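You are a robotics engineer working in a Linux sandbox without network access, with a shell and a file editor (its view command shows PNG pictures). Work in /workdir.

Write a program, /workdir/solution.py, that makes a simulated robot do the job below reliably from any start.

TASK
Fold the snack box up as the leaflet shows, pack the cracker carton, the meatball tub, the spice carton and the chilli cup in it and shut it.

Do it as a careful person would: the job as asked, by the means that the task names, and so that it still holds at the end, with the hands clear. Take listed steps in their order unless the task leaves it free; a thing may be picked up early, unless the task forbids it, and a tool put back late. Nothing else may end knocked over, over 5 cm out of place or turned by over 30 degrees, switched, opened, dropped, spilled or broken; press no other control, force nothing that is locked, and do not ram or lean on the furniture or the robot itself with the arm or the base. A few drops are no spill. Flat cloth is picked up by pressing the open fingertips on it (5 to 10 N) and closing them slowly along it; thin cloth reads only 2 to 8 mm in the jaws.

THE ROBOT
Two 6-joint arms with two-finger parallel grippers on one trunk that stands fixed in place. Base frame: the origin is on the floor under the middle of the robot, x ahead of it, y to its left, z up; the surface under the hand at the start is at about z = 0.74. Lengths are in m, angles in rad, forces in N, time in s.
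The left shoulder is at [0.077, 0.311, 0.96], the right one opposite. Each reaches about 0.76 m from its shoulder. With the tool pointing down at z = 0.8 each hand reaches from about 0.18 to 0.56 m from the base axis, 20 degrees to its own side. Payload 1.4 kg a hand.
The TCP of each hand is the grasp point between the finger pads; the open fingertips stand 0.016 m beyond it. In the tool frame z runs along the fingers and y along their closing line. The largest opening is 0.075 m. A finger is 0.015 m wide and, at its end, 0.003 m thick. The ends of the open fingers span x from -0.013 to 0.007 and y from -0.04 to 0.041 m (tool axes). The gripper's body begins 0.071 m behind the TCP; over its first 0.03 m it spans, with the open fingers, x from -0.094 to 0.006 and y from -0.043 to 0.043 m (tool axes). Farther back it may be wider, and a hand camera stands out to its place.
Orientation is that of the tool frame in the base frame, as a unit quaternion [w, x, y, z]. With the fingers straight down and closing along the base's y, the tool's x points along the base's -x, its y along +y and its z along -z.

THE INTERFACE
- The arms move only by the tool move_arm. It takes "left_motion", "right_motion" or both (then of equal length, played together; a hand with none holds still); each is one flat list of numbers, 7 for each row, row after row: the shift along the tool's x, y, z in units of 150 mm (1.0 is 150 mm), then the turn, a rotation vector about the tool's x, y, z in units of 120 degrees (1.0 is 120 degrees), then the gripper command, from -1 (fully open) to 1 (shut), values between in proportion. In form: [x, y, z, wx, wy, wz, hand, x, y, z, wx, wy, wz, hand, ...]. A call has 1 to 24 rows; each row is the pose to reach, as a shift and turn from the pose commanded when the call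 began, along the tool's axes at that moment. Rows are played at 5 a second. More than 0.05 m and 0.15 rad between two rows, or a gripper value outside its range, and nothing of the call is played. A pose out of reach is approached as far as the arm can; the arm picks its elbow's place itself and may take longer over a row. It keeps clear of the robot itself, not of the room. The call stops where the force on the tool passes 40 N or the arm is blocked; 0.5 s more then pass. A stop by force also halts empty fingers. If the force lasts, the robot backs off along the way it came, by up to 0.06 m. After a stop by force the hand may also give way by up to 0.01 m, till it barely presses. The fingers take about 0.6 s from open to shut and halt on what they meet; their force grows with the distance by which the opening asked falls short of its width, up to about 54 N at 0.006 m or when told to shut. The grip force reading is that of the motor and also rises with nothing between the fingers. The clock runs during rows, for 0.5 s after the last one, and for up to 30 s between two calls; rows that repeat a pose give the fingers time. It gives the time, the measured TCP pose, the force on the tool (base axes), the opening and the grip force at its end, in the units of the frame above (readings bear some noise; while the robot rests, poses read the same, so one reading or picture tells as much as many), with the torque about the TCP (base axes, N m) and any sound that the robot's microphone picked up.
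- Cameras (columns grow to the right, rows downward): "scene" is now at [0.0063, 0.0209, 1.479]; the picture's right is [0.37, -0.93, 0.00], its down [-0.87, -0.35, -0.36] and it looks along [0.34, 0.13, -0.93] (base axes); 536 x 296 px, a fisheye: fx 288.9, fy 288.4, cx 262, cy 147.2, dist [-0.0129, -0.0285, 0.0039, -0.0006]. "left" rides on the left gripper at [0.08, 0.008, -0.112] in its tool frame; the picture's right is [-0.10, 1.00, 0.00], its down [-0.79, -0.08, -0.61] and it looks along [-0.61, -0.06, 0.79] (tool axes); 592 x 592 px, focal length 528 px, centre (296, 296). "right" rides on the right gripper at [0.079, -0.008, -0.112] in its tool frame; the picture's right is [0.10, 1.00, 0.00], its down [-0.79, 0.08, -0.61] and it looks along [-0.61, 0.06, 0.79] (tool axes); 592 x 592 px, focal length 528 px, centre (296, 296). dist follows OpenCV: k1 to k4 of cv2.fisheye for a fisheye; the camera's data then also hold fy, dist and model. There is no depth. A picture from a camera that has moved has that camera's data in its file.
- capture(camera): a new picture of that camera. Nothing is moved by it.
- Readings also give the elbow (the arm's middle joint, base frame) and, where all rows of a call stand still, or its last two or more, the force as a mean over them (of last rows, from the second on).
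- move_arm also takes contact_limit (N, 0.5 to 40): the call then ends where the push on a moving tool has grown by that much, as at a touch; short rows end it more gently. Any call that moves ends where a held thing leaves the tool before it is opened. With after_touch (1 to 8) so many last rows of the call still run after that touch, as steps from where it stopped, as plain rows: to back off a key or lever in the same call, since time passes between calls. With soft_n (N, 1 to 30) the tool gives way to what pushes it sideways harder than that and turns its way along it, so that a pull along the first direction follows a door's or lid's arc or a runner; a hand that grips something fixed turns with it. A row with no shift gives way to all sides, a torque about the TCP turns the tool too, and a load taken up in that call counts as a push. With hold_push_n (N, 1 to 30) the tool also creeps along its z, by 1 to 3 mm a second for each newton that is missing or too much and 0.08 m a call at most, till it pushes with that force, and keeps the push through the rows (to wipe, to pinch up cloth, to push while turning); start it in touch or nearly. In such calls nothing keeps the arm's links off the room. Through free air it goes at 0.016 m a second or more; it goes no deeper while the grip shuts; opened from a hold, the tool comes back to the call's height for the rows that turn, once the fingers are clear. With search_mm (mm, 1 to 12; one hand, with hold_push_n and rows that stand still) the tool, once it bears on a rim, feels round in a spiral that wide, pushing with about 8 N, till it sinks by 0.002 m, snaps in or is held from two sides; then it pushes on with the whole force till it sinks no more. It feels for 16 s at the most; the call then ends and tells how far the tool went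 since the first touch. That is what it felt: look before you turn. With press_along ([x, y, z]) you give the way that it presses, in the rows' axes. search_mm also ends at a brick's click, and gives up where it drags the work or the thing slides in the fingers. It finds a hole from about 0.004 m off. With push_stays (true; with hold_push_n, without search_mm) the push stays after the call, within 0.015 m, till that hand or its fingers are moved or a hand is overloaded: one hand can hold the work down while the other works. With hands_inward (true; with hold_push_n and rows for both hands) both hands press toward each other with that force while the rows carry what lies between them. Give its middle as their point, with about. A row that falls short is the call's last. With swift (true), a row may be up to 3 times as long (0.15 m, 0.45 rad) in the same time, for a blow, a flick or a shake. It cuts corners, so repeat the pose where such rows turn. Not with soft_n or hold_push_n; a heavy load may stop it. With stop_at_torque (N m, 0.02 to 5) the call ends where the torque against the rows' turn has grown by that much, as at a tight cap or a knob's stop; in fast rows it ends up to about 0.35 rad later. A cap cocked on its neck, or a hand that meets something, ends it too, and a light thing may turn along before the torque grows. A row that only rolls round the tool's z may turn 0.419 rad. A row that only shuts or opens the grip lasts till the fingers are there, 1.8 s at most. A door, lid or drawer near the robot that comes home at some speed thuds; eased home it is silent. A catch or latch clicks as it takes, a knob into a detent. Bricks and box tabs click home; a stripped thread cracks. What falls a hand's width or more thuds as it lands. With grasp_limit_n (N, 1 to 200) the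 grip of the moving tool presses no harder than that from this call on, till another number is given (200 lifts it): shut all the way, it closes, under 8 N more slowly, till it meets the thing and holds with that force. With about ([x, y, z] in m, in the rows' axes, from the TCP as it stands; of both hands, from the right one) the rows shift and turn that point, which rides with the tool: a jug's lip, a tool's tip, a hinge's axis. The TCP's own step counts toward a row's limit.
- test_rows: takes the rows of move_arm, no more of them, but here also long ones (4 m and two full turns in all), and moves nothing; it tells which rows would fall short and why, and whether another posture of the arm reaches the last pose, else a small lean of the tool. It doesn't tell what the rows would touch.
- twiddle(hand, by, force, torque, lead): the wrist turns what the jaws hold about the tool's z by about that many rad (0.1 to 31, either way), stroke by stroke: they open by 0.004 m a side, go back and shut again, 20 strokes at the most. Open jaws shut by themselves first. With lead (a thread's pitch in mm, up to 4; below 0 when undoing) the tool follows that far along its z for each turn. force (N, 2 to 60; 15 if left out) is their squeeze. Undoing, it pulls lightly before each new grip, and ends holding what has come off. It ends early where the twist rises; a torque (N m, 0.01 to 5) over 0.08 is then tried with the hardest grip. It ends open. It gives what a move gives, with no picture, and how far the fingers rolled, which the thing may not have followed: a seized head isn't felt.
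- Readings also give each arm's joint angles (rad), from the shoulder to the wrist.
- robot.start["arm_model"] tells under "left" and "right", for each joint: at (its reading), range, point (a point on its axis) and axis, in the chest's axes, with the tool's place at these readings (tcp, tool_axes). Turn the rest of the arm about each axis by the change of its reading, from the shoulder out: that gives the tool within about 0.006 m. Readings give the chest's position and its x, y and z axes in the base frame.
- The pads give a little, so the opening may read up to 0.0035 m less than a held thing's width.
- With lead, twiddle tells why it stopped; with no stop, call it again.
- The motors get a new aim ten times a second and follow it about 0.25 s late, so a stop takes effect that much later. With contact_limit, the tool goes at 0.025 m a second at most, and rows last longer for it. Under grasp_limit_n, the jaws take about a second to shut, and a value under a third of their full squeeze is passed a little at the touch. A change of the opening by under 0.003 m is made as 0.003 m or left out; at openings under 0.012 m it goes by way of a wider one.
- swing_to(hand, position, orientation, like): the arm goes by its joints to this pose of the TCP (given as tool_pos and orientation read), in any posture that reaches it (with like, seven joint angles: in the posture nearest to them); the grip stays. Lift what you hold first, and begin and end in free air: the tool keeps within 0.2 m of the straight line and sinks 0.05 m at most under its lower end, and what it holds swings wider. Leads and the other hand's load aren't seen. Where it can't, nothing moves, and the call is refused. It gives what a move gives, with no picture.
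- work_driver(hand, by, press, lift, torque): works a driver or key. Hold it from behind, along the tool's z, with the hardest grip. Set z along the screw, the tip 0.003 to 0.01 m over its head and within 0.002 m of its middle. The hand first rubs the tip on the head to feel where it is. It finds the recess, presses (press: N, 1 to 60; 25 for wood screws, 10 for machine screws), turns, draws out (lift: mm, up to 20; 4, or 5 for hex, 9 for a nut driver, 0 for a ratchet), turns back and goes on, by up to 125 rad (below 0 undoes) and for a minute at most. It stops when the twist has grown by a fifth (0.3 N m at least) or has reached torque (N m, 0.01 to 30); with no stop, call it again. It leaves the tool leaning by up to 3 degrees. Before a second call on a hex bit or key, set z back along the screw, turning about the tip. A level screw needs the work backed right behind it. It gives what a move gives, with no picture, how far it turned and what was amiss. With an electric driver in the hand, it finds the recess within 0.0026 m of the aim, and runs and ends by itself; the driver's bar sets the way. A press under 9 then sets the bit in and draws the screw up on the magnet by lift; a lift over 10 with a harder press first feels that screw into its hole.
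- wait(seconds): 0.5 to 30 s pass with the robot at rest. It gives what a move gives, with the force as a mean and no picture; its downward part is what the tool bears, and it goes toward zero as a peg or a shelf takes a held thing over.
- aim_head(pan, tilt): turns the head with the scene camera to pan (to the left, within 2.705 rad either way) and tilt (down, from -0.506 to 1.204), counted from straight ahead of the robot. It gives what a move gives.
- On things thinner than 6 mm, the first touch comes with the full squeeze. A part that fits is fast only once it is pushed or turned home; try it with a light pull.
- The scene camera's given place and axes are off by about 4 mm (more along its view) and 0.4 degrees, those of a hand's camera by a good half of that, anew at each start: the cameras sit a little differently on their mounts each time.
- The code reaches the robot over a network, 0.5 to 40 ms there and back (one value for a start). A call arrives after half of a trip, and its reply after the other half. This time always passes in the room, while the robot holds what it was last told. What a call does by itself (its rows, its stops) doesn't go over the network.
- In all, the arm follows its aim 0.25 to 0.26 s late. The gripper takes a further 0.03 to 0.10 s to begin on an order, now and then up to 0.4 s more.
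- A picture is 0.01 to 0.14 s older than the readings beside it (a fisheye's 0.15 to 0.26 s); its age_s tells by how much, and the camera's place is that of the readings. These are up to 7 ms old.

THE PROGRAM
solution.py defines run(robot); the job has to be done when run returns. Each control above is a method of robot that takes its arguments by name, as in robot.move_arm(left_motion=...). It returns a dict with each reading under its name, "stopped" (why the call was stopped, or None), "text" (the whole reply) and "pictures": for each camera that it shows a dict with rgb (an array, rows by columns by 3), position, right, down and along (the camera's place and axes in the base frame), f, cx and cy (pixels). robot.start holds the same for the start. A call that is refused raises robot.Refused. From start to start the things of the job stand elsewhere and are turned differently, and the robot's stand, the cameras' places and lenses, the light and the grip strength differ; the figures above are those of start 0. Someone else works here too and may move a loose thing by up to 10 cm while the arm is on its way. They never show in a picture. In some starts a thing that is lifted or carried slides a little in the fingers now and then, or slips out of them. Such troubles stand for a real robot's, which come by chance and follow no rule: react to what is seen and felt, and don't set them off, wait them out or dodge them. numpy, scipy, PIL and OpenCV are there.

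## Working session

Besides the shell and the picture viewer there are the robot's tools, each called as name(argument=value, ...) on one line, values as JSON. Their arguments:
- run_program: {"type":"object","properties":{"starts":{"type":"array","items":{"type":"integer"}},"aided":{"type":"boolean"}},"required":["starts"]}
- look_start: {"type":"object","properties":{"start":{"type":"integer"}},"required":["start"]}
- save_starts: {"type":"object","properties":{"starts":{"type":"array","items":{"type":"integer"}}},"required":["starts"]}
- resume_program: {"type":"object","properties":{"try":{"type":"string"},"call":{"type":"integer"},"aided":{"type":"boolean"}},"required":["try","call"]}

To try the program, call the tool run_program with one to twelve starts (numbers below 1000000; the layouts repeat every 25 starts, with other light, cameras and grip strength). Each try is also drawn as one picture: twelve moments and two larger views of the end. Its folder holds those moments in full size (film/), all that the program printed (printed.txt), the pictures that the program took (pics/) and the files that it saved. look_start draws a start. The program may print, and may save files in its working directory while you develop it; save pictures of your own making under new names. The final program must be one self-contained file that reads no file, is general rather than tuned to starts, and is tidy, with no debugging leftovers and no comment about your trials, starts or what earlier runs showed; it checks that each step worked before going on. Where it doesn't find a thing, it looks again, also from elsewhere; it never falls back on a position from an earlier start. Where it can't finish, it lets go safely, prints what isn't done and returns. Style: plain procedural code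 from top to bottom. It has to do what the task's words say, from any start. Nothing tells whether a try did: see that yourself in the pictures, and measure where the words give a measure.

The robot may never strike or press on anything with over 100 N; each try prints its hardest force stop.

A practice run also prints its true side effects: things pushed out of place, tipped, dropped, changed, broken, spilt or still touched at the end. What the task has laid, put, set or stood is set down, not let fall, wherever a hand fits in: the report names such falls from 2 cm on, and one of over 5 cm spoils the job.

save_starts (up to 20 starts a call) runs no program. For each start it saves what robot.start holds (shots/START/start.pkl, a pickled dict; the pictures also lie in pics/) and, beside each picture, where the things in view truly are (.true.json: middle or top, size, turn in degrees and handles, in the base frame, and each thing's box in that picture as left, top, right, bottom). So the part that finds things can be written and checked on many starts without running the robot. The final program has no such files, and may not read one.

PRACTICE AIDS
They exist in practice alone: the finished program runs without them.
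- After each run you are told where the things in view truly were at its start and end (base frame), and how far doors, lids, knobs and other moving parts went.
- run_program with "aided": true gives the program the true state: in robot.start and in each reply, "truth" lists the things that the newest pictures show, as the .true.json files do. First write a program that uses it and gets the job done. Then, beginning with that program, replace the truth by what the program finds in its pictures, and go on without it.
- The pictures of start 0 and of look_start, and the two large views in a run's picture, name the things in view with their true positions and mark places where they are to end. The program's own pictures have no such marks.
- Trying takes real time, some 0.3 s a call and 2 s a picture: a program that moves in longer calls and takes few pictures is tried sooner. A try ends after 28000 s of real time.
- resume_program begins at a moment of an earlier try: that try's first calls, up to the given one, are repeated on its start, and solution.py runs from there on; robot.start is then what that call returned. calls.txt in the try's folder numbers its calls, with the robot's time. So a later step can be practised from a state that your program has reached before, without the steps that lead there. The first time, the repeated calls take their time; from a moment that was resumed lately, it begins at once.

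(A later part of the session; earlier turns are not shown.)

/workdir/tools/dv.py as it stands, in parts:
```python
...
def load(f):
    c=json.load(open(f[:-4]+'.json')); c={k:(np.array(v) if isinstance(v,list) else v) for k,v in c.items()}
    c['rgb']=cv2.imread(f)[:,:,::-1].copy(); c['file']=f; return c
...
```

```bash
cd /workdir; cat > tmp/wl.py <<'E'
import sys,pickle,glob,numpy as np
np.set_printoptions(precision=0,suppress=True,linewidth=220)
L=pickle.load(open(sys.argv[1]+'/log.pkl','rb'))
a,b=int(sys.argv[2]),int(sys.argv[3])
SH={'right side':'Sn','right back ear':'Ebn','back wall':'BW','lid':'L','right lid wing':'Wn'}
for e in L:
    if a<=e['n']<=b and e['name']=='move_arm':
        T=e['truth']; bx=T['snack box']
        print(e['n'],e['where'][-40:],' '.join('%s=%.0f'%(v,T['snack box '+k]['now']) for k,v in SH.items()),'box %.0f %.0f %.1f'%(bx['centre'][0]*1000,bx['centre'][1]*1000,bx['yaw']),'R',e['hands']['right'][0],'w%.1f'%e['hands']['right'][3], 'aim',e.get('push',{}).get('right',[0,0])[1],'F',e.get('push',{}).get('right',[0,0])[0])
E
python tmp/wl.py runs/127_start1011 648 775; python tmp/wl.py runs/130_start1010 676 755
```

```text
648 3>look:229>measure:208>park:15>swing:111 Sn=90 Ebn=92 BW=27 L=38 Wn=0 box 420 -194 177.0 R [-206. -417.  238.] w74.7 aim [-205. -416.  240.] F [-0. -0.  0.]
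649 rease:64>take:147>arrive:21>set_jaws:316 Sn=90 Ebn=92 BW=27 L=38 Wn=0 box 420 -194 177.0 R [-202. -419.  238.] w44.6 aim [-202. -419.  240.] F [0. 0. 1.]
650 6>crease:64>take:147>arrive:22>swing:111 Sn=90 Ebn=92 BW=27 L=38 Wn=0 box 420 -194 177.0 R [-137. -196.  165.] w34.8 aim [-137. -195.  165.] F [ 0.  0. -1.]
652 :149>hold_wall:67>arrive:21>set_jaws:316 Sn=90 Ebn=92 BW=27 L=38 Wn=0 box 420 -194 177.0 R [-137. -195.  165.] w34.8 aim [-137. -195.  165.] F [ 0.  0. -1.]
653 ake:149>hold_wall:67>arrive:22>swing:111 Sn=90 Ebn=92 BW=27 L=38 Wn=0 box 420 -194 177.0 R [-137. -195.  165.] w34.8 aim 0 F 0
654 ake:149>hold_wall:67>arrive:22>swing:111 Sn=90 Ebn=92 BW=27 L=38 Wn=0 box 420 -194 177.0 R [-137. -195.  165.] w34.8 aim [-137. -195.  165.] F [ 0.  0. -0.]
656 wing:246>crease:64>take:149>hold_wall:68 Sn=90 Ebn=92 BW=27 L=38 Wn=0 box 420 -194 177.0 R [-138. -195.  165.] w34.8 aim [-137. -195.  165.] F [ 0.  0. -0.]
657 wing:246>crease:64>take:149>hold_wall:69 Sn=90 Ebn=92 BW=27 L=38 Wn=0 box 420 -196 177.0 R [-138. -195.  165.] w34.8 aim [-137. -195.  165.] F [ 0.  0. -0.]
658 wing:246>crease:64>take:149>hold_wall:70 Sn=90 Ebn=92 BW=27 L=38 Wn=0 box 419 -196 177.0 R [-138. -195.  165.] w34.8 aim [-137. -195.  165.] F [ 0.  0. -0.]
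659 ings:98>turn_wing:246>crease:64>take:150 Sn=90 Ebn=92 BW=27 L=37 Wn=0 box 419 -196 177.0 R [-117. -177.  129.] w34.8 aim [-116. -177.  130.] F [-0. -0.  0.]
660 ings:98>turn_wing:246>crease:64>take:152 Sn=90 Ebn=92 BW=27 L=37 Wn=-2 box 419 -196 177.0 R [-116. -178.  128.] w2.5 aim [-116. -177.  130.] F [-0.  0.  0.]
661 fold_wings:98>turn_wing:246>crease:65 Sn=90 Ebn=92 BW=27 L=37 Wn=66 box 420 -196 177.0 R [ -98. -154.  141.] w2.3 aim 0 F 0
662 fold_wings:98>turn_wing:246>crease:65 Sn=90 Ebn=92 BW=27 L=37 Wn=59 box 420 -196 177.0 R [-102. -156.  141.] w2.3 aim [-102. -154.  141.] F [ 0.  0. -0.]
663 fold_wings:98>turn_wing:246>crease:67 Sn=90 Ebn=92 BW=27 L=37 Wn=54 box 420 -196 177.0 R [-103. -154.  140.] w25.3 aim [-102. -154.  141.] F [-0. -0.  1.]
664 fold_wings:98>turn_wing:246>crease:68 Sn=90 Ebn=92 BW=27 L=37 Wn=54 box 420 -196 177.0 R [-112. -155.  179.] w25.3 aim [-112. -154.  180.] F [-0. -0.  1.]
665 ngs:98>turn_wing:246>crease:69>let_go:78 Sn=90 Ebn=92 BW=27 L=37 Wn=54 box 420 -196 177.0 R [-112. -155.  179.] w25.3 aim [-112. -154.  180.] F [-0. -0.  1.]
666 ngs:98>turn_wing:246>crease:69>let_go:81 Sn=90 Ebn=92 BW=27 L=37 Wn=54 box 420 -196 177.0 R [-112. -155.  179.] w25.3 aim [-112. -154.  180.] F [-0. -0.  1.]
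667 ngs:98>turn_wing:246>crease:69>let_go:82 Sn=90 Ebn=92 BW=27 L=37 Wn=54 box 420 -196 177.0 R [-112. -155.  179.] w25.3 aim [-112. -154.  180.] F [-0. -0.  1.]
668 >look:228>find_box:152>park:15>swing:111 Sn=90 Ebn=92 BW=27 L=37 Wn=54 box 420 -196 177.0 R [-111. -155.  179.] w25.3 aim [-112. -154.  180.] F [-0. -0.  1.]
669 >look:228>find_box:152>park:15>swing:111 Sn=90 Ebn=92 BW=27 L=37 Wn=54 box 420 -196 177.0 R [-205. -418.  238.] w25.3 aim [-202. -419.  240.] F [0. 0. 1.]
671 29>measure:206>snap_from:56>set_jaws:316 Sn=90 Ebn=92 BW=27 L=37 Wn=54 box 420 -196 177.0 R [-206. -413.  239.] w74.5 aim [-206. -414.  240.] F [0. 0. 1.]
672 k:229>measure:206>snap_from:58>swing:111 Sn=90 Ebn=92 BW=27 L=37 Wn=54 box 420 -196 177.0 R [-158. -173.  208.] w74.5 aim [-158. -173.  208.] F [-0. -0.  1.]
674 k:229>measure:206>snap_from:58>swing:111 Sn=90 Ebn=92 BW=27 L=37 Wn=54 box 420 -196 177.0 R [-68.  31. 188.] w74.5 aim [-67.  30. 188.] F [ 0. -0.  0.]
676 8>look:229>measure:208>park:15>swing:111 Sn=90 Ebn=92 BW=27 L=37 Wn=54 box 420 -196 177.0 R [-210. -415.  238.] w74.5 aim [-206. -414.  240.] F [1. 0. 1.]
677 _wing:251>flatten:92>arrive:22>swing:111 Sn=90 Ebn=92 BW=27 L=37 Wn=54 box 420 -196 177.0 R [-122. -197.  109.] w74.5 aim [-120. -198.  110.] F [ 0. -1.  1.]
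679 n:93>hold_wall:67>arrive:21>set_jaws:316 Sn=90 Ebn=92 BW=27 L=37 Wn=54 box 420 -196 177.0 R [-122. -197.  109.] w74.5 aim [-120. -198.  110.] F [-0. -1.  1.]
680 tten:93>hold_wall:67>arrive:22>swing:111 Sn=90 Ebn=92 BW=27 L=37 Wn=54 box 420 -196 177.0 R [-122. -197.  108.] w74.5 aim 0 F 0
681 tten:93>hold_wall:67>arrive:22>swing:111 Sn=90 Ebn=92 BW=27 L=37 Wn=54 box 420 -196 177.0 R [-122. -197.  108.] w74.5 aim [-120. -198.  110.] F [-0. -1.  1.]
683 flatten_wing:251>flatten:93>hold_wall:68 Sn=90 Ebn=92 BW=27 L=37 Wn=54 box 420 -196 177.0 R [-122. -197.  108.] w74.5 aim [-120. -198.  110.] F [-0. -1.  1.]
684 flatten_wing:251>flatten:93>hold_wall:69 Sn=90 Ebn=92 BW=27 L=37 Wn=54 box 420 -196 177.0 R [-122. -197.  108.] w74.5 aim [-120. -198.  110.] F [-0. -1.  1.]
685 flatten_wing:251>flatten:93>hold_wall:70 Sn=90 Ebn=92 BW=27 L=37 Wn=54 box 420 -196 177.0 R [-122. -197.  108.] w74.5 aim [-120. -198.  110.] F [-0. -1.  1.]
686 old_wings:99>flatten_wing:251>flatten:94 Sn=90 Ebn=92 BW=30 L=40 Wn=54 box 420 -196 177.0 R [ -83. -163.  126.] w74.5 aim [ -81. -164.  128.] F [ 0. -0.  0.]
687 old_wings:99>flatten_wing:251>flatten:98 Sn=90 Ebn=92 BW=16 L=47 Wn=84 box 442 -193 -174.0 R [ -55. -173.  121.] w0.0 aim 0 F 0
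688 old_wings:99>flatten_wing:251>flatten:98 Sn=90 Ebn=92 BW=16 L=47 Wn=84 box 442 -193 -174.0 R [ -55. -173.  121.] w0.0 aim [ -47. -172.  124.] F [ 3.  1. -1.]
689 old_wings:99>flatten_wing:251>flatten:99 Sn=90 Ebn=92 BW=30 L=40 Wn=54 box 437 -192 -178.0 R [ -72. -159.  130.] w73.3 aim [ -72. -158.  131.] F [ 0.  0. -0.]
690 ld_wings:99>flatten_wing:251>flatten:101 Sn=90 Ebn=92 BW=30 L=40 Wn=54 box 437 -192 -178.0 R [-110. -193.  112.] w73.3 aim [-111. -193.  113.] F [-0. -0.  1.]
691 9>flatten_wing:251>flatten:102>let_go:78 Sn=90 Ebn=92 BW=29 L=39 Wn=54 box 433 -192 179.0 R [-110. -192.  113.] w73.3 aim [-111. -193.  113.] F [-0. -0.  1.]
692 9>flatten_wing:251>flatten:102>let_go:81 Sn=90 Ebn=92 BW=29 L=39 Wn=54 box 433 -192 179.0 R [-110. -192.  112.] w73.3 aim [-111. -193.  113.] F [-0. -0.  1.]
693 9>flatten_wing:251>flatten:102>let_go:82 Sn=90 Ebn=92 BW=29 L=39 Wn=54 box 433 -192 179.0 R [-110. -192.  112.] w73.3 aim [-111. -193.  113.] F [-0. -0.  1.]
694 >look:228>find_box:152>park:15>swing:111 Sn=90 Ebn=92 BW=29 L=39 Wn=54 box 433 -192 179.0 R [-111. -192.  112.] w73.3 aim [-111. -193.  113.] F [-0. -1.  1.]
695 >look:228>find_box:152>park:15>swing:111 Sn=90 Ebn=92 BW=29 L=39 Wn=54 box 433 -192 179.0 R [-204. -419.  238.] w73.3 aim [-204. -418.  240.] F [0. 0. 1.]
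697 k:229>measure:206>snap_from:58>swing:111 Sn=90 Ebn=92 BW=29 L=39 Wn=54 box 433 -192 179.0 R [-150. -163.  195.] w73.3 aim [-150. -164.  196.] F [ 0. -0.  1.]
699 k:229>measure:206>snap_from:58>swing:111 Sn=90 Ebn=92 BW=29 L=39 Wn=54 box 433 -192 179.0 R [-57.  21. 179.] w73.3 aim [-57.  21. 179.] F [ 0. -0.  1.]
701 9>look:229>measure:208>park:15>swing:111 Sn=90 Ebn=92 BW=29 L=39 Wn=54 box 433 -192 179.0 R [-227. -416.  272.] w73.3 aim 0 F 0
702 9>look:229>measure:208>park:15>swing:111 Sn=90 Ebn=92 BW=29 L=39 Wn=54 box 433 -192 179.0 R [-225. -419.  238.] w73.3 aim [-223. -417.  240.] F [0. 0. 1.]
703 _wing:251>flatten:92>arrive:22>swing:111 Sn=90 Ebn=92 BW=29 L=39 Wn=54 box 433 -192 179.0 R [-120. -190.  116.] w73.3 aim 0 F 0
704 _wing:251>flatten:92>arrive:22>swing:111 Sn=90 Ebn=92 BW=29 L=39 Wn=54 box 433 -192 179.0 R [-120. -189.  116.] w73.3 aim [-119. -189.  117.] F [-0. -0.  1.]
706 n:93>hold_wall:67>arrive:21>set_jaws:316 Sn=90 Ebn=92 BW=29 L=39 Wn=54 box 433 -192 179.0 R [-120. -189.  116.] w73.3 aim [-119. -189.  117.] F [-0. -0.  1.]
707 tten:93>hold_wall:67>arrive:22>swing:111 Sn=90 Ebn=92 BW=29 L=39 Wn=54 box 433 -192 179.0 R [-120. -189.  116.] w73.3 aim 0 F 0
708 tten:93>hold_wall:67>arrive:22>swing:111 Sn=90 Ebn=92 BW=29 L=39 Wn=54 box 433 -192 179.0 R [-120. -189.  116.] w73.3 aim [-119. -189.  117.] F [-0. -0.  1.]
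710 flatten_wing:251>flatten:93>hold_wall:68 Sn=90 Ebn=92 BW=29 L=39 Wn=54 box 433 -192 179.0 R [-120. -189.  116.] w73.3 aim [-119. -189.  117.] F [-0. -1.  1.]
711 flatten_wing:251>flatten:93>hold_wall:69 Sn=90 Ebn=92 BW=28 L=39 Wn=54 box 433 -193 179.0 R [-120. -189.  116.] w73.3 aim [-119. -189.  117.] F [-0. -1.  1.]
712 flatten_wing:251>flatten:93>hold_wall:70 Sn=90 Ebn=92 BW=28 L=39 Wn=54 box 432 -193 179.0 R [-120. -189.  116.] w73.3 aim [-119. -189.  117.] F [-0. -1.  1.]
713 old_wings:99>flatten_wing:251>flatten:94 Sn=90 Ebn=92 BW=32 L=43 Wn=54 box 432 -193 179.0 R [ -82. -153.  129.] w73.3 aim [ -80. -153.  132.] F [-0. -1.  2.]
714 old_wings:99>flatten_wing:251>flatten:98 Sn=90 Ebn=92 BW=20 L=46 Wn=82 box 456 -184 -173.0 R [ -57. -164.  125.] w0.0 aim [ -47. -164.  127.] F [ 3.  1. -1.]
715 old_wings:99>flatten_wing:251>flatten:99 Sn=90 Ebn=92 BW=30 L=40 Wn=54 box 450 -183 -177.0 R [ -72. -150.  132.] w73.9 aim [ -72. -149.  134.] F [-0. -0.  0.]
716 ld_wings:99>flatten_wing:251>flatten:101 Sn=90 Ebn=92 BW=29 L=39 Wn=54 box 449 -183 -177.0 R [-111. -187.  118.] w73.9 aim [-111. -185.  119.] F [-0.  0.  0.]
717 9>flatten_wing:251>flatten:102>let_go:78 Sn=90 Ebn=92 BW=28 L=39 Wn=54 box 447 -185 -180.0 R [-111. -187.  118.] w73.9 aim [-111. -185.  119.] F [-0.  0.  0.]
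718 9>flatten_wing:251>flatten:102>let_go:81 Sn=90 Ebn=92 BW=28 L=39 Wn=54 box 447 -185 -180.0 R [-111. -187.  118.] w73.9 aim [-111. -185.  119.] F [-0.  0.  0.]
719 9>flatten_wing:251>flatten:102>let_go:82 Sn=90 Ebn=92 BW=28 L=39 Wn=54 box 447 -185 -180.0 R [-111. -187.  118.] w73.9 aim [-111. -185.  119.] F [-0.  0.  0.]
720 >look:228>find_box:152>park:15>swing:111 Sn=90 Ebn=92 BW=28 L=39 Wn=54 box 447 -185 -180.0 R [-111. -187.  118.] w73.9 aim [-111. -185.  119.] F [-0. -0.  0.]
721 >look:228>find_box:152>park:15>swing:111 Sn=90 Ebn=92 BW=28 L=39 Wn=54 box 447 -185 -180.0 R [-230. -416.  239.] w73.9 aim [-229. -415.  240.] F [0. 0. 0.]
723 k:229>measure:206>snap_from:58>swing:111 Sn=90 Ebn=92 BW=28 L=39 Wn=54 box 447 -185 -180.0 R [-125.  -26.  188.] w73.9 aim [-125.  -25.  189.] F [-0. -0.  0.]
725 k:229>measure:206>snap_from:58>swing:111 Sn=90 Ebn=92 BW=28 L=39 Wn=54 box 447 -185 -180.0 R [-171. -160.  254.] w73.9 aim [-172. -160.  254.] F [-0. -0. -0.]
727 9>look:229>measure:208>park:15>swing:111 Sn=90 Ebn=92 BW=28 L=39 Wn=54 box 447 -185 -180.0 R [-255. -413.  238.] w73.9 aim [-254. -414.  240.] F [-0.  0.  2.]
728 arry:160>take:147>arrive:21>set_jaws:316 Sn=90 Ebn=92 BW=28 L=39 Wn=54 box 447 -185 -180.0 R [-255. -415.  238.] w37.8 aim [-254. -415.  240.] F [0. 0. 1.]
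729 6>carry:160>take:147>arrive:22>swing:111 Sn=90 Ebn=92 BW=28 L=39 Wn=54 box 447 -185 -180.0 R [ -30. -253.  304.] w30.6 aim 0 F 0
730 6>carry:160>take:147>arrive:22>swing:111 Sn=90 Ebn=92 BW=28 L=39 Wn=54 box 447 -185 -180.0 R [92. 10. 77.] w30.6 aim [92. 10. 75.] F [-0. -0.  1.]
732 g_to:53>shift_box:196>carry:160>take:150 Sn=90 Ebn=92 BW=28 L=39 Wn=54 box 447 -185 -180.0 R [92. 10. 33.] w30.6 aim [92. 10. 30.] F [-0. -0. -0.]
733 g_to:53>shift_box:196>carry:160>take:152 Sn=90 Ebn=92 BW=28 L=39 Wn=54 box 449 -185 -180.0 R [92. 10. 31.] w2.3 aim [92. 10. 30.] F [ 0.  0. -0.]
734 s:99>bring_to:53>shift_box:196>carry:161 Sn=90 Ebn=92 BW=28 L=39 Wn=54 box 424 -191 178.0 R [98.  9. 32.] w2.3 aim [92. 10. 30.] F [-0.  0. -1.]
735 _to:53>shift_box:196>carry:162>let_go:81 Sn=90 Ebn=92 BW=28 L=39 Wn=54 box 424 -191 178.0 R [99.  8. 34.] w22.2 aim [98.  9. 32.] F [-0.  0. -0.]
736 _to:53>shift_box:196>carry:162>let_go:82 Sn=90 Ebn=92 BW=28 L=39 Wn=54 box 424 -191 178.0 R [97.  9. 77.] w22.2 aim [98.  9. 82.] F [-0. -0.  1.]
737 >look:228>find_box:152>park:15>swing:111 Sn=90 Ebn=92 BW=28 L=39 Wn=54 box 424 -191 178.0 R [-178. -410.  284.] w22.2 aim 0 F 0
738 >look:228>find_box:152>park:15>swing:111 Sn=90 Ebn=92 BW=28 L=39 Wn=54 box 424 -191 178.0 R [-201. -422.  238.] w22.2 aim [-199. -421.  240.] F [0. 0. 1.]
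740 29>measure:206>snap_from:56>set_jaws:316 Sn=90 Ebn=92 BW=28 L=39 Wn=54 box 424 -191 178.0 R [-207. -420.  238.] w74.7 aim [-208. -420.  240.] F [-0.  0.  1.]
741 k:229>measure:206>snap_from:58>swing:111 Sn=90 Ebn=92 BW=28 L=39 Wn=54 box 424 -191 178.0 R [-35. -29. 223.] w74.7 aim 0 F 0
742 k:229>measure:206>snap_from:58>swing:111 Sn=90 Ebn=92 BW=28 L=39 Wn=54 box 424 -191 178.0 R [-42. -34. 209.] w74.7 aim [-43. -33. 210.] F [-0.  0.  1.]
744 k:229>measure:206>snap_from:58>swing:111 Sn=90 Ebn=92 BW=28 L=39 Wn=54 box 424 -191 178.0 R [-110.  -28.  191.] w74.7 aim [-110.  -27.  192.] F [-2.  0.  1.]
746 3>look:229>measure:208>park:15>swing:111 Sn=90 Ebn=92 BW=28 L=39 Wn=54 box 424 -191 178.0 R [-127. -313.  230.] w74.7 aim 0 F 0
747 3>look:229>measure:208>park:15>swing:111 Sn=90 Ebn=92 BW=28 L=39 Wn=54 box 424 -191 178.0 R [-211. -420.  238.] w74.7 aim [-208. -420.  240.] F [-0.  0.  1.]
748 _wing:251>flatten:92>arrive:22>swing:111 Sn=90 Ebn=92 BW=28 L=39 Wn=54 box 424 -191 178.0 R [-121. -191.  114.] w74.7 aim [-119. -192.  116.] F [-0. -1.  1.]
750 n:93>hold_wall:67>arrive:21>set_jaws:316 Sn=90 Ebn=92 BW=28 L=39 Wn=54 box 424 -191 178.0 R [-121. -191.  114.] w74.7 aim [-119. -192.  116.] F [-0. -1.  1.]
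751 tten:93>hold_wall:67>arrive:22>swing:111 Sn=90 Ebn=92 BW=28 L=39 Wn=54 box 424 -191 178.0 R [-121. -191.  114.] w74.7 aim 0 F 0
752 tten:93>hold_wall:67>arrive:22>swing:111 Sn=90 Ebn=92 BW=28 L=39 Wn=54 box 424 -191 178.0 R [-121. -191.  114.] w74.7 aim [-119. -192.  116.] F [ 0. -0.  1.]
754 flatten_wing:251>flatten:93>hold_wall:68 Sn=90 Ebn=92 BW=28 L=39 Wn=54 box 424 -192 178.0 R [-121. -191.  114.] w74.7 aim [-119. -192.  116.] F [ 0. -1.  1.]
755 flatten_wing:251>flatten:93>hold_wall:69 Sn=90 Ebn=92 BW=28 L=38 Wn=54 box 424 -193 177.0 R [-121. -191.  114.] w74.7 aim [-119. -192.  116.] F [ 0. -1.  1.]
756 flatten_wing:251>flatten:93>hold_wall:70 Sn=90 Ebn=92 BW=28 L=38 Wn=54 box 423 -193 177.0 R [-121. -191.  114.] w74.7 aim [-119. -192.  116.] F [ 0. -1.  1.]
757 old_wings:99>flatten_wing:251>flatten:94 Sn=90 Ebn=92 BW=31 L=41 Wn=54 box 423 -193 177.0 R [ -82. -156.  129.] w74.7 aim [ -81. -156.  131.] F [-0. -0.  1.]
758 old_wings:99>flatten_wing:251>flatten:98 Sn=90 Ebn=92 BW=26 L=40 Wn=172 box 442 -190 -175.0 R [ -52. -174.  123.] w2.7 aim [ -47. -166.  127.] F [ 2.  2. -0.]
759 old_wings:99>flatten_wing:251>flatten:99 Sn=90 Ebn=92 BW=29 L=39 Wn=91 box 439 -189 -178.0 R [ -72. -153.  132.] w73.7 aim [ -72. -152.  133.] F [ 0.  0. -0.]
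760 ld_wings:99>flatten_wing:251>flatten:101 Sn=90 Ebn=92 BW=29 L=39 Wn=91 box 439 -189 -178.0 R [-111. -188.  117.] w73.7 aim [-111. -187.  118.] F [-0. -0.  0.]
761 9>flatten_wing:251>flatten:102>let_go:78 Sn=90 Ebn=92 BW=28 L=39 Wn=91 box 435 -191 179.0 R [-111. -188.  117.] w73.7 aim [-111. -187.  118.] F [-0. -0.  0.]
762 9>flatten_wing:251>flatten:102>let_go:81 Sn=90 Ebn=92 BW=28 L=39 Wn=91 box 435 -191 179.0 R [-111. -188.  117.] w73.7 aim [-111. -187.  118.] F [-0. -0.  0.]
763 9>flatten_wing:251>flatten:102>let_go:82 Sn=90 Ebn=92 BW=28 L=39 Wn=91 box 435 -191 179.0 R [-111. -188.  117.] w73.7 aim [-111. -187.  118.] F [-0. -0.  0.]
764 >look:228>find_box:152>park:15>swing:111 Sn=90 Ebn=92 BW=28 L=39 Wn=91 box 435 -191 179.0 R [-111. -188.  117.] w73.7 aim [-111. -187.  118.] F [-0. -0.  0.]
765 >look:228>find_box:152>park:15>swing:111 Sn=90 Ebn=92 BW=28 L=39 Wn=91 box 435 -191 179.0 R [-211. -420.  238.] w73.7 aim [-210. -419.  240.] F [-0.  0.  1.]
767 k:229>measure:206>snap_from:58>swing:111 Sn=90 Ebn=92 BW=28 L=39 Wn=91 box 435 -191 179.0 R [-15.  29. 218.] w73.7 aim 0 F 0
768 k:229>measure:206>snap_from:58>swing:111 Sn=90 Ebn=92 BW=28 L=39 Wn=91 box 435 -191 179.0 R [-34. -16.  81.] w73.7 aim [-34. -16.  80.] F [-0. -0. -0.]
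770 k:229>measure:206>snap_from:58>swing:111 Sn=90 Ebn=92 BW=28 L=39 Wn=91 box 435 -191 179.0 R [-135. -171.  250.] w73.7 aim [-134. -169.  250.] F [-0.  0.  1.]
772 9>look:229>measure:208>park:15>swing:111 Sn=90 Ebn=92 BW=28 L=39 Wn=91 box 435 -191 179.0 R [-172. -333.  248.] w73.7 aim 0 F 0
773 9>look:229>measure:208>park:15>swing:111 Sn=90 Ebn=92 BW=28 L=39 Wn=91 box 435 -191 179.0 R [-226. -419.  239.] w73.7 aim [-225. -420.  240.] F [-0. -0.  1.]
774 rease:64>take:147>arrive:21>set_jaws:316 Sn=90 Ebn=92 BW=28 L=39 Wn=91 box 435 -191 179.0 R [-229. -415.  240.] w38.8 aim [-229. -415.  240.] F [0. 0. 0.]
775 5>crease:64>take:147>arrive:22>swing:111 Sn=90 Ebn=92 BW=28 L=39 Wn=91 box 435 -191 179.0 R [ -26. -206.  221.] w34.8 aim [ -26. -207.  223.] F [-1. -0.  1.]
676 3>look:229>measure:208>park:15>swing:111 Sn=89 Ebn=91 BW=32 L=35 Wn=0 box 419 -188 177.0 R [-204. -421.  237.] w75.1 aim [-204. -421.  240.] F [0. 0. 1.]
677 rease:64>take:147>arrive:21>set_jaws:316 Sn=89 Ebn=91 BW=32 L=35 Wn=0 box 419 -188 177.0 R [-204. -420.  238.] w45.1 aim [-202. -423.  240.] F [-0.  0.  2.]
678 6>crease:64>take:147>arrive:22>swing:111 Sn=89 Ebn=91 BW=32 L=35 Wn=0 box 419 -188 177.0 R [-136. -193.  171.] w35.2 aim [-137. -191.  171.] F [ 0.  0. -1.]
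680 :149>hold_wall:67>arrive:21>set_jaws:316 Sn=89 Ebn=91 BW=32 L=35 Wn=0 box 419 -188 177.0 R [-136. -193.  171.] w35.2 aim [-137. -191.  171.] F [ 0.  0. -0.]
681 ake:149>hold_wall:67>arrive:22>swing:111 Sn=89 Ebn=91 BW=32 L=35 Wn=0 box 419 -188 177.0 R [-136. -193.  171.] w35.2 aim 0 F 0
682 ake:149>hold_wall:67>arrive:22>swing:111 Sn=89 Ebn=91 BW=32 L=35 Wn=0 box 419 -188 177.0 R [-136. -193.  171.] w35.2 aim [-137. -191.  171.] F [-0.  0. -0.]
684 wing:246>crease:64>take:149>hold_wall:68 Sn=89 Ebn=91 BW=32 L=35 Wn=0 box 419 -188 177.0 R [-136. -193.  171.] w35.2 aim [-137. -191.  171.] F [-0.  0. -0.]
685 wing:246>crease:64>take:149>hold_wall:69 Sn=89 Ebn=91 BW=32 L=35 Wn=0 box 419 -190 177.0 R [-137. -193.  171.] w35.2 aim [-137. -191.  171.] F [-0.  0. -0.]
686 wing:246>crease:64>take:149>hold_wall:70 Sn=89 Ebn=91 BW=32 L=35 Wn=0 box 419 -190 177.0 R [-137. -193.  171.] w35.2 aim [-137. -191.  171.] F [-0.  0. -0.]
687 ings:98>turn_wing:246>crease:64>take:150 Sn=89 Ebn=91 BW=32 L=35 Wn=0 box 419 -190 177.0 R [-116. -172.  133.] w35.2 aim [-116. -173.  136.] F [-0. -1.  1.]
688 ings:98>turn_wing:246>crease:64>take:152 Sn=89 Ebn=91 BW=32 L=33 Wn=-3 box 419 -190 177.0 R [-115. -174.  135.] w2.2 aim [-116. -173.  136.] F [-1. -0.  1.]
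689 fold_wings:98>turn_wing:246>crease:65 Sn=89 Ebn=91 BW=32 L=32 Wn=80 box 419 -191 177.0 R [ -92. -149.  149.] w2.2 aim 0 F 0
690 fold_wings:98>turn_wing:246>crease:65 Sn=89 Ebn=91 BW=32 L=31 Wn=58 box 419 -191 177.0 R [-102. -152.  147.] w2.2 aim [-102. -149.  147.] F [ 0.  1. -1.]
691 fold_wings:98>turn_wing:246>crease:67 Sn=89 Ebn=91 BW=32 L=31 Wn=54 box 419 -191 177.0 R [-102. -150.  148.] w25.2 aim [-102. -149.  147.] F [ 0.  0. -1.]
692 fold_wings:98>turn_wing:246>crease:68 Sn=89 Ebn=91 BW=32 L=31 Wn=54 box 419 -191 177.0 R [-111. -151.  187.] w25.2 aim [-112. -150.  186.] F [-0.  0. -0.]
693 ngs:98>turn_wing:246>crease:69>let_go:78 Sn=89 Ebn=91 BW=32 L=31 Wn=54 box 419 -191 177.0 R [-111. -151.  187.] w25.2 aim [-112. -150.  186.] F [-0.  0. -0.]
694 ngs:98>turn_wing:246>crease:69>let_go:81 Sn=89 Ebn=91 BW=32 L=31 Wn=54 box 419 -191 177.0 R [-111. -151.  187.] w25.2 aim [-112. -150.  186.] F [-0.  0. -0.]
695 ngs:98>turn_wing:246>crease:69>let_go:82 Sn=89 Ebn=91 BW=32 L=31 Wn=54 box 419 -191 177.0 R [-111. -151.  187.] w25.2 aim [-112. -150.  186.] F [-0.  0. -0.]
696 >look:228>find_box:152>park:15>swing:111 Sn=89 Ebn=91 BW=33 L=31 Wn=54 box 419 -191 177.0 R [-110. -151.  187.] w25.2 aim [-112. -150.  186.] F [ 0.  0. -1.]
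697 >look:228>find_box:152>park:15>swing:111 Sn=89 Ebn=91 BW=33 L=31 Wn=54 box 419 -191 177.0 R [-200. -425.  240.] w25.2 aim [-202. -423.  240.] F [ 0. -0. -1.]
699 29>measure:206>snap_from:56>set_jaws:316 Sn=89 Ebn=91 BW=33 L=31 Wn=54 box 419 -191 177.0 R [-202. -419.  239.] w75.1 aim [-203. -419.  240.] F [-0. -0. -0.]
700 k:229>measure:206>snap_from:58>swing:111 Sn=89 Ebn=91 BW=33 L=31 Wn=54 box 419 -191 177.0 R [-145. -166.  198.] w75.1 aim [-145. -165.  200.] F [ 0. -0.  1.]
702 k:229>measure:206>snap_from:58>swing:111 Sn=89 Ebn=91 BW=33 L=31 Wn=54 box 419 -191 177.0 R [-56.  18. 178.] w75.1 aim [-56.  18. 179.] F [ 0. -0.  1.]
704 8>look:229>measure:208>park:15>swing:111 Sn=89 Ebn=91 BW=33 L=31 Wn=54 box 419 -191 177.0 R [-204. -422.  241.] w75.1 aim [-203. -419.  240.] F [ 0. -1. -2.]
705 _wing:251>flatten:92>arrive:22>swing:111 Sn=89 Ebn=91 BW=33 L=31 Wn=54 box 419 -191 177.0 R [-123. -196.  114.] w75.1 aim 0 F 0
706 _wing:251>flatten:92>arrive:22>swing:111 Sn=89 Ebn=91 BW=33 L=31 Wn=54 box 419 -191 177.0 R [-123. -195.  114.] w75.1 aim [-120. -195.  115.] F [ 1.  1. -2.]
708 n:93>hold_wall:67>arrive:21>set_jaws:316 Sn=89 Ebn=91 BW=33 L=31 Wn=54 box 419 -191 177.0 R [-123. -195.  114.] w75.1 aim [-120. -195.  115.] F [ 1.  1. -2.]
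709 tten:93>hold_wall:67>arrive:22>swing:111 Sn=89 Ebn=91 BW=33 L=31 Wn=54 box 419 -191 177.0 R [-123. -195.  114.] w75.1 aim 0 F 0
710 tten:93>hold_wall:67>arrive:22>swing:111 Sn=89 Ebn=91 BW=33 L=31 Wn=54 box 419 -191 177.0 R [-123. -195.  114.] w75.1 aim [-120. -195.  115.] F [ 1.  1. -2.]
712 flatten_wing:251>flatten:93>hold_wall:68 Sn=89 Ebn=91 BW=33 L=31 Wn=54 box 419 -189 177.0 R [-123. -195.  114.] w75.1 aim [-120. -195.  115.] F [ 1.  1. -2.]
713 flatten_wing:251>flatten:93>hold_wall:69 Sn=89 Ebn=91 BW=32 L=31 Wn=54 box 420 -188 176.0 R [-123. -195.  114.] w75.1 aim [-120. -195.  115.] F [ 1.  1. -1.]
714 flatten_wing:251>flatten:93>hold_wall:70 Sn=89 Ebn=91 BW=32 L=31 Wn=54 box 420 -188 177.0 R [-123. -195.  114.] w75.1 aim [-120. -195.  115.] F [ 1.  1. -1.]
715 old_wings:99>flatten_wing:251>flatten:94 Sn=89 Ebn=91 BW=34 L=35 Wn=54 box 420 -188 177.0 R [ -80. -162.  136.] w75.1 aim [ -81. -160.  132.] F [ 1.  2. -3.]
716 old_wings:99>flatten_wing:251>flatten:98 Sn=89 Ebn=91 BW=25 L=39 Wn=153 box 440 -186 -175.0 R [ -49. -180.  126.] w3.0 aim [ -47. -169.  128.] F [ 3.  3. -3.]
717 old_wings:99>flatten_wing:251>flatten:99 Sn=89 Ebn=91 BW=31 L=36 Wn=77 box 435 -186 -179.0 R [ -71. -157.  135.] w73.6 aim [ -72. -155.  135.] F [ 1.  2. -3.]
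718 ld_wings:99>flatten_wing:251>flatten:101 Sn=89 Ebn=91 BW=31 L=36 Wn=77 box 435 -186 -179.0 R [-112. -188.  117.] w73.6 aim [-111. -189.  118.] F [ 0. -1.  0.]
719 9>flatten_wing:251>flatten:102>let_go:78 Sn=89 Ebn=91 BW=31 L=36 Wn=77 box 432 -187 179.0 R [-112. -187.  116.] w73.6 aim [-111. -189.  118.] F [ 0. -1.  0.]
720 9>flatten_wing:251>flatten:102>let_go:81 Sn=89 Ebn=91 BW=31 L=36 Wn=77 box 432 -187 179.0 R [-112. -187.  116.] w73.6 aim [-111. -189.  118.] F [ 0. -1.  0.]
721 9>flatten_wing:251>flatten:102>let_go:82 Sn=89 Ebn=91 BW=31 L=36 Wn=77 box 432 -187 179.0 R [-113. -187.  116.] w73.6 aim [-111. -189.  118.] F [ 0. -1.  0.]
722 >look:228>find_box:152>park:15>swing:111 Sn=89 Ebn=91 BW=31 L=36 Wn=77 box 432 -187 179.0 R [-113. -187.  116.] w73.6 aim [-111. -189.  118.] F [ 0. -1.  1.]
723 >look:228>find_box:152>park:15>swing:111 Sn=89 Ebn=91 BW=31 L=36 Wn=77 box 432 -187 179.0 R [-201. -424.  242.] w73.6 aim [-202. -422.  240.] F [ 0. -0. -2.]
725 k:229>measure:206>snap_from:58>swing:111 Sn=89 Ebn=91 BW=31 L=36 Wn=77 box 432 -187 179.0 R [-122.  -34.  187.] w73.6 aim [-123.  -32.  188.] F [ 0.  1. -2.]
727 k:229>measure:206>snap_from:58>swing:111 Sn=89 Ebn=91 BW=31 L=36 Wn=77 box 432 -187 179.0 R [-172. -161.  259.] w73.6 aim [-171. -160.  260.] F [-0.  0.  1.]
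729 9>look:229>measure:208>park:15>swing:111 Sn=89 Ebn=91 BW=31 L=36 Wn=77 box 432 -187 179.0 R [-221. -426.  240.] w73.6 aim [-225. -420.  240.] F [ 0. -0. -3.]
730 _wing:251>flatten:92>arrive:22>swing:111 Sn=89 Ebn=91 BW=31 L=36 Wn=77 box 432 -187 179.0 R [-117. -189.  116.] w73.6 aim [-114. -187.  119.] F [ 0.  1. -1.]
732 n:93>hold_wall:67>arrive:21>set_jaws:316 Sn=89 Ebn=91 BW=31 L=36 Wn=77 box 432 -187 179.0 R [-118. -189.  115.] w73.6 aim [-114. -187.  119.] F [ 1.  1. -0.]
733 tten:93>hold_wall:67>arrive:22>swing:111 Sn=89 Ebn=91 BW=31 L=36 Wn=77 box 432 -187 179.0 R [-118. -189.  115.] w73.6 aim 0 F 0
734 tten:93>hold_wall:67>arrive:22>swing:111 Sn=89 Ebn=91 BW=31 L=36 Wn=77 box 432 -187 179.0 R [-117. -189.  115.] w73.6 aim [-114. -187.  119.] F [ 1.  0. -0.]
736 flatten_wing:251>flatten:93>hold_wall:68 Sn=89 Ebn=91 BW=31 L=36 Wn=77 box 432 -187 179.0 R [-118. -189.  115.] w73.6 aim [-114. -187.  119.] F [ 1.  0. -0.]
737 flatten_wing:251>flatten:93>hold_wall:69 Sn=89 Ebn=91 BW=31 L=35 Wn=77 box 433 -188 178.0 R [-118. -189.  115.] w73.6 aim [-114. -187.  119.] F [ 0.  0. -0.]
738 flatten_wing:251>flatten:93>hold_wall:70 Sn=89 Ebn=91 BW=31 L=35 Wn=77 box 432 -188 179.0 R [-118. -189.  115.] w73.6 aim [-114. -187.  119.] F [ 1.  0. -0.]
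739 old_wings:99>flatten_wing:251>flatten:94 Sn=89 Ebn=91 BW=35 L=35 Wn=78 box 432 -188 179.0 R [ -75. -154.  134.] w73.6 aim [ -75. -151.  135.] F [ 0.  1. -1.]
740 old_wings:99>flatten_wing:251>flatten:98 Sn=89 Ebn=91 BW=29 L=38 Wn=172 box 442 -189 -177.0 R [ -44. -170.  130.] w5.9 aim [ -47. -165.  129.] F [ 2.  1. -2.]
741 old_wings:99>flatten_wing:251>flatten:99 Sn=89 Ebn=91 BW=34 L=36 Wn=92 box 441 -189 -178.0 R [ -70. -150.  135.] w74.0 aim [ -72. -150.  135.] F [ 0.  0. -1.]
742 ld_wings:99>flatten_wing:251>flatten:101 Sn=89 Ebn=91 BW=34 L=36 Wn=92 box 441 -189 -178.0 R [-112. -186.  117.] w74.0 aim [-111. -186.  120.] F [ 0.  0. -0.]
743 9>flatten_wing:251>flatten:102>let_go:78 Sn=89 Ebn=91 BW=34 L=36 Wn=92 box 440 -189 -179.0 R [-112. -186.  117.] w74.0 aim [-111. -186.  120.] F [ 0.  0. -0.]
744 9>flatten_wing:251>flatten:102>let_go:81 Sn=89 Ebn=91 BW=34 L=36 Wn=92 box 440 -189 -179.0 R [-112. -186.  117.] w74.0 aim [-111. -186.  120.] F [ 0. -0. -0.]
745 9>flatten_wing:251>flatten:102>let_go:82 Sn=89 Ebn=91 BW=34 L=36 Wn=92 box 440 -189 -179.0 R [-112. -186.  117.] w74.0 aim [-111. -186.  120.] F [ 0. -0. -0.]
746 >look:228>find_box:152>park:15>swing:111 Sn=89 Ebn=91 BW=34 L=36 Wn=92 box 440 -189 -179.0 R [-112. -186.  117.] w74.0 aim [-111. -186.  120.] F [ 0. -0. -0.]
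747 >look:228>find_box:152>park:15>swing:111 Sn=89 Ebn=91 BW=34 L=36 Wn=92 box 440 -189 -179.0 R [-227. -419.  242.] w74.0 aim [-229. -417.  240.] F [ 0. -1. -3.]
749 k:229>measure:206>snap_from:58>swing:111 Sn=89 Ebn=91 BW=34 L=36 Wn=92 box 440 -189 -179.0 R [-145. -155.  234.] w74.0 aim [-145. -155.  232.] F [ 0. -1. -1.]
751 k:229>measure:206>snap_from:58>swing:111 Sn=89 Ebn=91 BW=34 L=36 Wn=92 box 440 -189 -179.0 R [ 10. -82. 194.] w74.0 aim [  6. -81. 194.] F [-0. -0. -0.]
753 9>look:229>measure:208>park:15>swing:111 Sn=89 Ebn=91 BW=34 L=36 Wn=92 box 440 -189 -179.0 R [ -38. -307.  304.] w74.0 aim 0 F 0
754 9>look:229>measure:208>park:15>swing:111 Sn=89 Ebn=91 BW=34 L=36 Wn=92 box 440 -189 -179.0 R [-252. -406.  240.] w74.0 aim [-251. -406.  240.] F [0. 0. 0.]
755 rease:64>take:147>arrive:21>set_jaws:316 Sn=89 Ebn=91 BW=34 L=36 Wn=92 box 440 -189 -179.0 R [-252. -406.  242.] w35.2 aim [-253. -406.  240.] F [ 0. -0. -2.]
```

```bash
cd /workdir; grep -l "did not catch the near side" runs/*/log.txt; for f in $(grep -l "did not catch the near side" runs/*/log.txt | tail -3); do echo $f; grep -B3 -A3 "did not catch the near side" $f | cut -c1-200; done; grep -h END runs/130_*/log.txt | cut -c1-40 | head -3; sed -i "s/^SH=.*/SH={'right side':'Sn','right back ear':'Ebn','back wall':'BW','lid':'L','right lid wing':'Wn'}/" tmp/wl.py; python tmp/wl.py runs/129_start1018 122 160
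```

```text
runs/106_start18/log.txt
runs/106_start18/log.txt
84 cal left 11 (2229, 2278) joints [-0.1  0.5 -0.1  3.3 -0.3  0.1] base [ 9.9 -1.   2.1] lag [0.2 0.7 0.4 0.2 0.4 0.4] nudge 0.52 47s
109 cal right 11 (1807, 2089) joints [-0.9 -0.6  0.4 -3.1 -3.  -0.2] base [-20.   -2.2   1. ] lag [0.1 0.5 0.4 0.3 0.4 0.2] nudge 0.44 45s
# 111 lift_side near 147 t=305 Sn=15 Eff=1 Efn=1 Ebn=1 box 479 -246 y1 z1 t0 | off [-0.8  0.7  0.5]  19s
# 147 raise_side near Trying again: the jaws did not catch the near side
173 t=360 Sn=14 Eff=1 Efn=1 Ebn=1 box 498 -242 y8 z1 t0 | off [-1.5 -0.5  0.5]  21s
# 173 slide [ 464. -247.    0.] 196 t=403 Sn=15 Eff=1 Efn=1 Ebn=-1 box 475 -244 y1 z1 t0 | off [-0.7  1.   0.3]  15s
# 196 raise_side near Trying again: the jaws did not catch the near side
222 t=457 Sn=14 Eff=1 Efn=1 Ebn=-1 box 494 -241 y8 z0 t0 | off [-1.   0.7  0.2]  19s
# 222 slide [ 464. -247.    0.] 245 t=499 Sn=15 Eff=1 Efn=1 Ebn=-1 box 473 -244 y0 z1 t0 | off [-0.8  0.5  1.1]  14s
# 245 raise_side near 
  >> 257 raise_side:41 stopped in row 17 (right hand): the held thing left the tool; the commanded pose is now the measured one
Trying again: the jaws did not catch the near side
274 t=556 Sn=15 Eff=1 Efn=1 Ebn=-1 box 491 -241 y7 z1 t0 | off [-0.3  0.2  0.4]  20s
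# 274 raise_side near 301 t=618 Sn=80 Eff=1 Efn=-3 Ebn=-4 box 501 -239 y10 z1 t0 | off [0.3 0.4 0.1]  19s
# 301 carry [ 380. -247.    0.] 317 t=652 Sn=79 Eff=1 Efn=-3 Ebn=-4 box 390 -246 y0 z1 t0 | off [0.2 1.5 1. ]  15s
END 1137 t=2602 real 3464s Sf=90 Sn=89 E
END 1410 t=3280 real 4209s Sf=89 Sn=89 E
END 1346 t=3085 real 4178s Sf=90 Sn=90 E
122 fold_sides:104>lift_side:9>catch_ear:111 Sn=1 Ebn=1 BW=-0 L=0 Wn=0 box 475 -247 179.0 R [-112. -105.    2.] w67.0 aim [-145. -104.    0.] F [ 0.  0. -3.]
123 s:104>lift_side:9>catch_ear:113>work:338 Sn=1 Ebn=1 BW=-0 L=0 Wn=0 box 475 -247 179.0 R [-111. -104.    1.] w67.1 aim [-138. -104.   -0.] F [ 1.  0. -4.]
124 s:104>lift_side:9>catch_ear:113>work:338 Sn=1 Ebn=1 BW=-0 L=0 Wn=0 box 475 -247 179.0 R [-111. -105.    1.] w67.1 aim [-138. -104.   -0.] F [ 1.  1. -4.]
125 s:104>lift_side:9>catch_ear:113>work:338 Sn=1 Ebn=1 BW=-0 L=0 Wn=0 box 475 -247 179.0 R [-111. -104.    1.] w67.1 aim [-138. -104.   -0.] F [ 1.  1. -4.]
126 s:104>lift_side:9>catch_ear:113>work:338 Sn=1 Ebn=1 BW=-0 L=0 Wn=0 box 475 -247 179.0 R [-111. -104.    1.] w67.1 aim [-138. -104.   -0.] F [ 1.  1. -4.]
127 fold_sides:104>lift_side:9>catch_ear:116 Sn=1 Ebn=2 BW=-0 L=0 Wn=0 box 475 -247 179.0 R [-113. -105.    1.] w47.9 aim [-101. -104.    2.] F [ -1.  -0. -11.]
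128 fold_sides:104>lift_side:9>catch_ear:121 Sn=1 Ebn=-0 BW=-0 L=0 Wn=0 box 475 -247 179.0 R [-114. -105.   -1.] w42.5 aim [ -94. -105.   -0.] F [-0. -0. -9.]
129 fold_sides:104>lift_side:9>catch_ear:127 Sn=5 Ebn=-0 BW=-0 L=0 Wn=0 box 475 -247 180.0 R [-114. -105.    1.] w42.5 aim [ -93. -105.    1.] F [ -0.  -0. -10.]
130 fold_sides:104>lift_side:11 Sn=11 Ebn=-0 BW=-0 L=0 Wn=0 box 476 -247 180.0 R [-114. -105.    4.] w42.5 aim [ -93. -105.    2.] F [-0. -1. -6.]
131 fold_sides:104>lift_side:11 Sn=24 Ebn=-1 BW=-0 L=0 Wn=0 box 476 -247 180.0 R [-112. -105.   10.] w42.5 aim [ -93. -105.    3.] F [ 0. -0. -1.]
132 fold_sides:104>lift_side:11 Sn=36 Ebn=-2 BW=-1 L=1 Wn=0 box 476 -247 180.0 R [-110. -105.   15.] w42.5 aim [ -93. -105.    4.] F [ 0. -1. -1.]
133 fold_sides:104>lift_side:11 Sn=35 Ebn=-1 BW=-1 L=1 Wn=0 box 476 -247 180.0 R [-110. -105.   15.] w42.5 aim [ -93. -105.    5.] F [-0. -1. -2.]
134 fold_sides:104>lift_side:13 Sn=35 Ebn=-1 BW=-1 L=1 Wn=0 box 476 -247 180.0 R [-110. -105.   15.] w42.5 aim [ -92. -105.    3.] F [ 0. -0.  0.]
135 fold_sides:104>lift_side:14 Sn=16 Ebn=1 BW=-0 L=0 Wn=0 box 477 -247 -180.0 R [-100. -105.   63.] w50.0 aim [ -78. -105.   61.] F [-0.  0.  1.]
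136 fold_sides:104>lift_side:17>let_go:78 Sn=16 Ebn=1 BW=-0 L=0 Wn=0 box 477 -247 -180.0 R [-100. -105.   63.] w50.0 aim [ -78. -105.   61.] F [-0. -0.  1.]
137 fold_sides:104>lift_side:17>let_go:82 Sn=16 Ebn=1 BW=-0 L=0 Wn=0 box 477 -247 -180.0 R [-100. -105.   63.] w50.0 aim [ -78. -105.   61.] F [-0. -0.  1.]
138 >look:228>find_box:152>park:15>swing:111 Sn=16 Ebn=1 BW=-0 L=0 Wn=0 box 477 -247 -180.0 R [-101. -105.   63.] w50.0 aim [ -78. -105.   61.] F [-0.  0.  1.]
139 >look:228>find_box:152>park:15>swing:111 Sn=16 Ebn=1 BW=-0 L=0 Wn=0 box 477 -247 -180.0 R [-272. -356.  238.] w50.0 aim [-273. -358.  240.] F [0. 0. 2.]
141 29>measure:206>snap_from:56>set_jaws:316 Sn=16 Ebn=1 BW=-0 L=0 Wn=0 box 477 -247 -180.0 R [-278. -350.  239.] w75.0 aim [-279. -352.  240.] F [ 0. -0.  0.]
142 k:229>measure:206>snap_from:58>swing:111 Sn=16 Ebn=1 BW=-0 L=0 Wn=0 box 477 -247 -180.0 R [-57. -34.  93.] w75.0 aim [-59. -33.  93.] F [ 0.  1. -0.]
144 k:229>measure:206>snap_from:58>swing:111 Sn=16 Ebn=1 BW=-0 L=0 Wn=0 box 477 -247 -180.0 R [-201.  -42.  148.] w75.0 aim [-204.  -42.  147.] F [-0. -0. -1.]
146 4>look:229>measure:208>park:15>swing:111 Sn=16 Ebn=1 BW=-0 L=0 Wn=0 box 477 -247 -180.0 R [-277. -349.  238.] w75.0 aim [-279. -352.  240.] F [-0.  0.  1.]
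147 105>raise_side:36>arrive:21>set_jaws:316 Sn=16 Ebn=1 BW=-0 L=0 Wn=0 box 477 -247 -180.0 R [-280. -351.  239.] w55.0 aim [-281. -352.  240.] F [0. 0. 1.]
148 es:105>raise_side:36>arrive:22>swing:111 Sn=16 Ebn=1 BW=-0 L=0 Wn=0 box 477 -247 -180.0 R [-122.  -41.   69.] w44.0 aim [-123.  -40.   68.] F [ 2.  1. -3.]
150 ld_front:51>press:30>arrive:22>swing:111 Sn=16 Ebn=1 BW=-0 L=0 Wn=0 box 477 -247 -180.0 R [-122.  -41.   69.] w44.0 aim 0 F 0
151 ld_front:51>press:30>arrive:22>swing:111 Sn=16 Ebn=1 BW=-0 L=0 Wn=0 box 477 -247 -180.0 R [-122.  -40.   69.] w44.0 aim [-123.  -40.   68.] F [ 1.  1. -3.]
153 105>raise_side:37>hold_front:51>press:31 Sn=16 Ebn=1 BW=-0 L=0 Wn=0 box 477 -247 -180.0 R [-122.  -40.   69.] w44.0 aim [-123.  -40.   68.] F [ 1.  1. -3.]
154 105>raise_side:37>hold_front:51>press:32 Sn=16 Ebn=1 BW=-0 L=0 Wn=0 box 478 -248 -180.0 R [-122.  -40.   69.] w44.0 aim [-123.  -40.   68.] F [ 1.  0. -2.]
155 105>raise_side:37>hold_front:51>press:33 Sn=16 Ebn=1 BW=-0 L=0 Wn=0 box 478 -248 -180.0 R [-122.  -40.   69.] w44.0 aim [-123.  -40.   68.] F [ 1.  0. -2.]
156 fold_sides:105>raise_side:38 Sn=16 Ebn=1 BW=-0 L=0 Wn=0 box 478 -248 -180.0 R [-123.  -40.   25.] w44.0 aim [-143.  -40.   15.] F [ 1.  0. -1.]
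157 fold_sides:105>raise_side:39 Sn=16 Ebn=1 BW=-0 L=0 Wn=0 box 478 -248 -180.0 R [-111.  -42.   14.] w44.1 aim [-134.  -40.    3.] F [ 1. -0.  1.]
158 fold_sides:105>raise_side:42 Sn=77 Ebn=1 BW=-0 L=-1 Wn=0 box 489 -247 -177.0 R [-83. -45.  43.] w2.3 aim [-98. -40.  39.] F [ 1.  1. -0.]
159 fold_sides:105>raise_side:45 Sn=116 Ebn=1 BW=0 L=-0 Wn=0 box 487 -247 -178.0 R [-61. -42.  38.] w2.1 aim [-68. -40.  32.] F [-2.  1. -5.]
160 fold_sides:105>raise_side:49 Sn=143 Ebn=-13 BW=0 L=-0 Wn=0 box 487 -247 -178.0 R [-40. -44.  23.] w31.0 aim [-59. -40.  21.] F [  5.   0. -19.]
```

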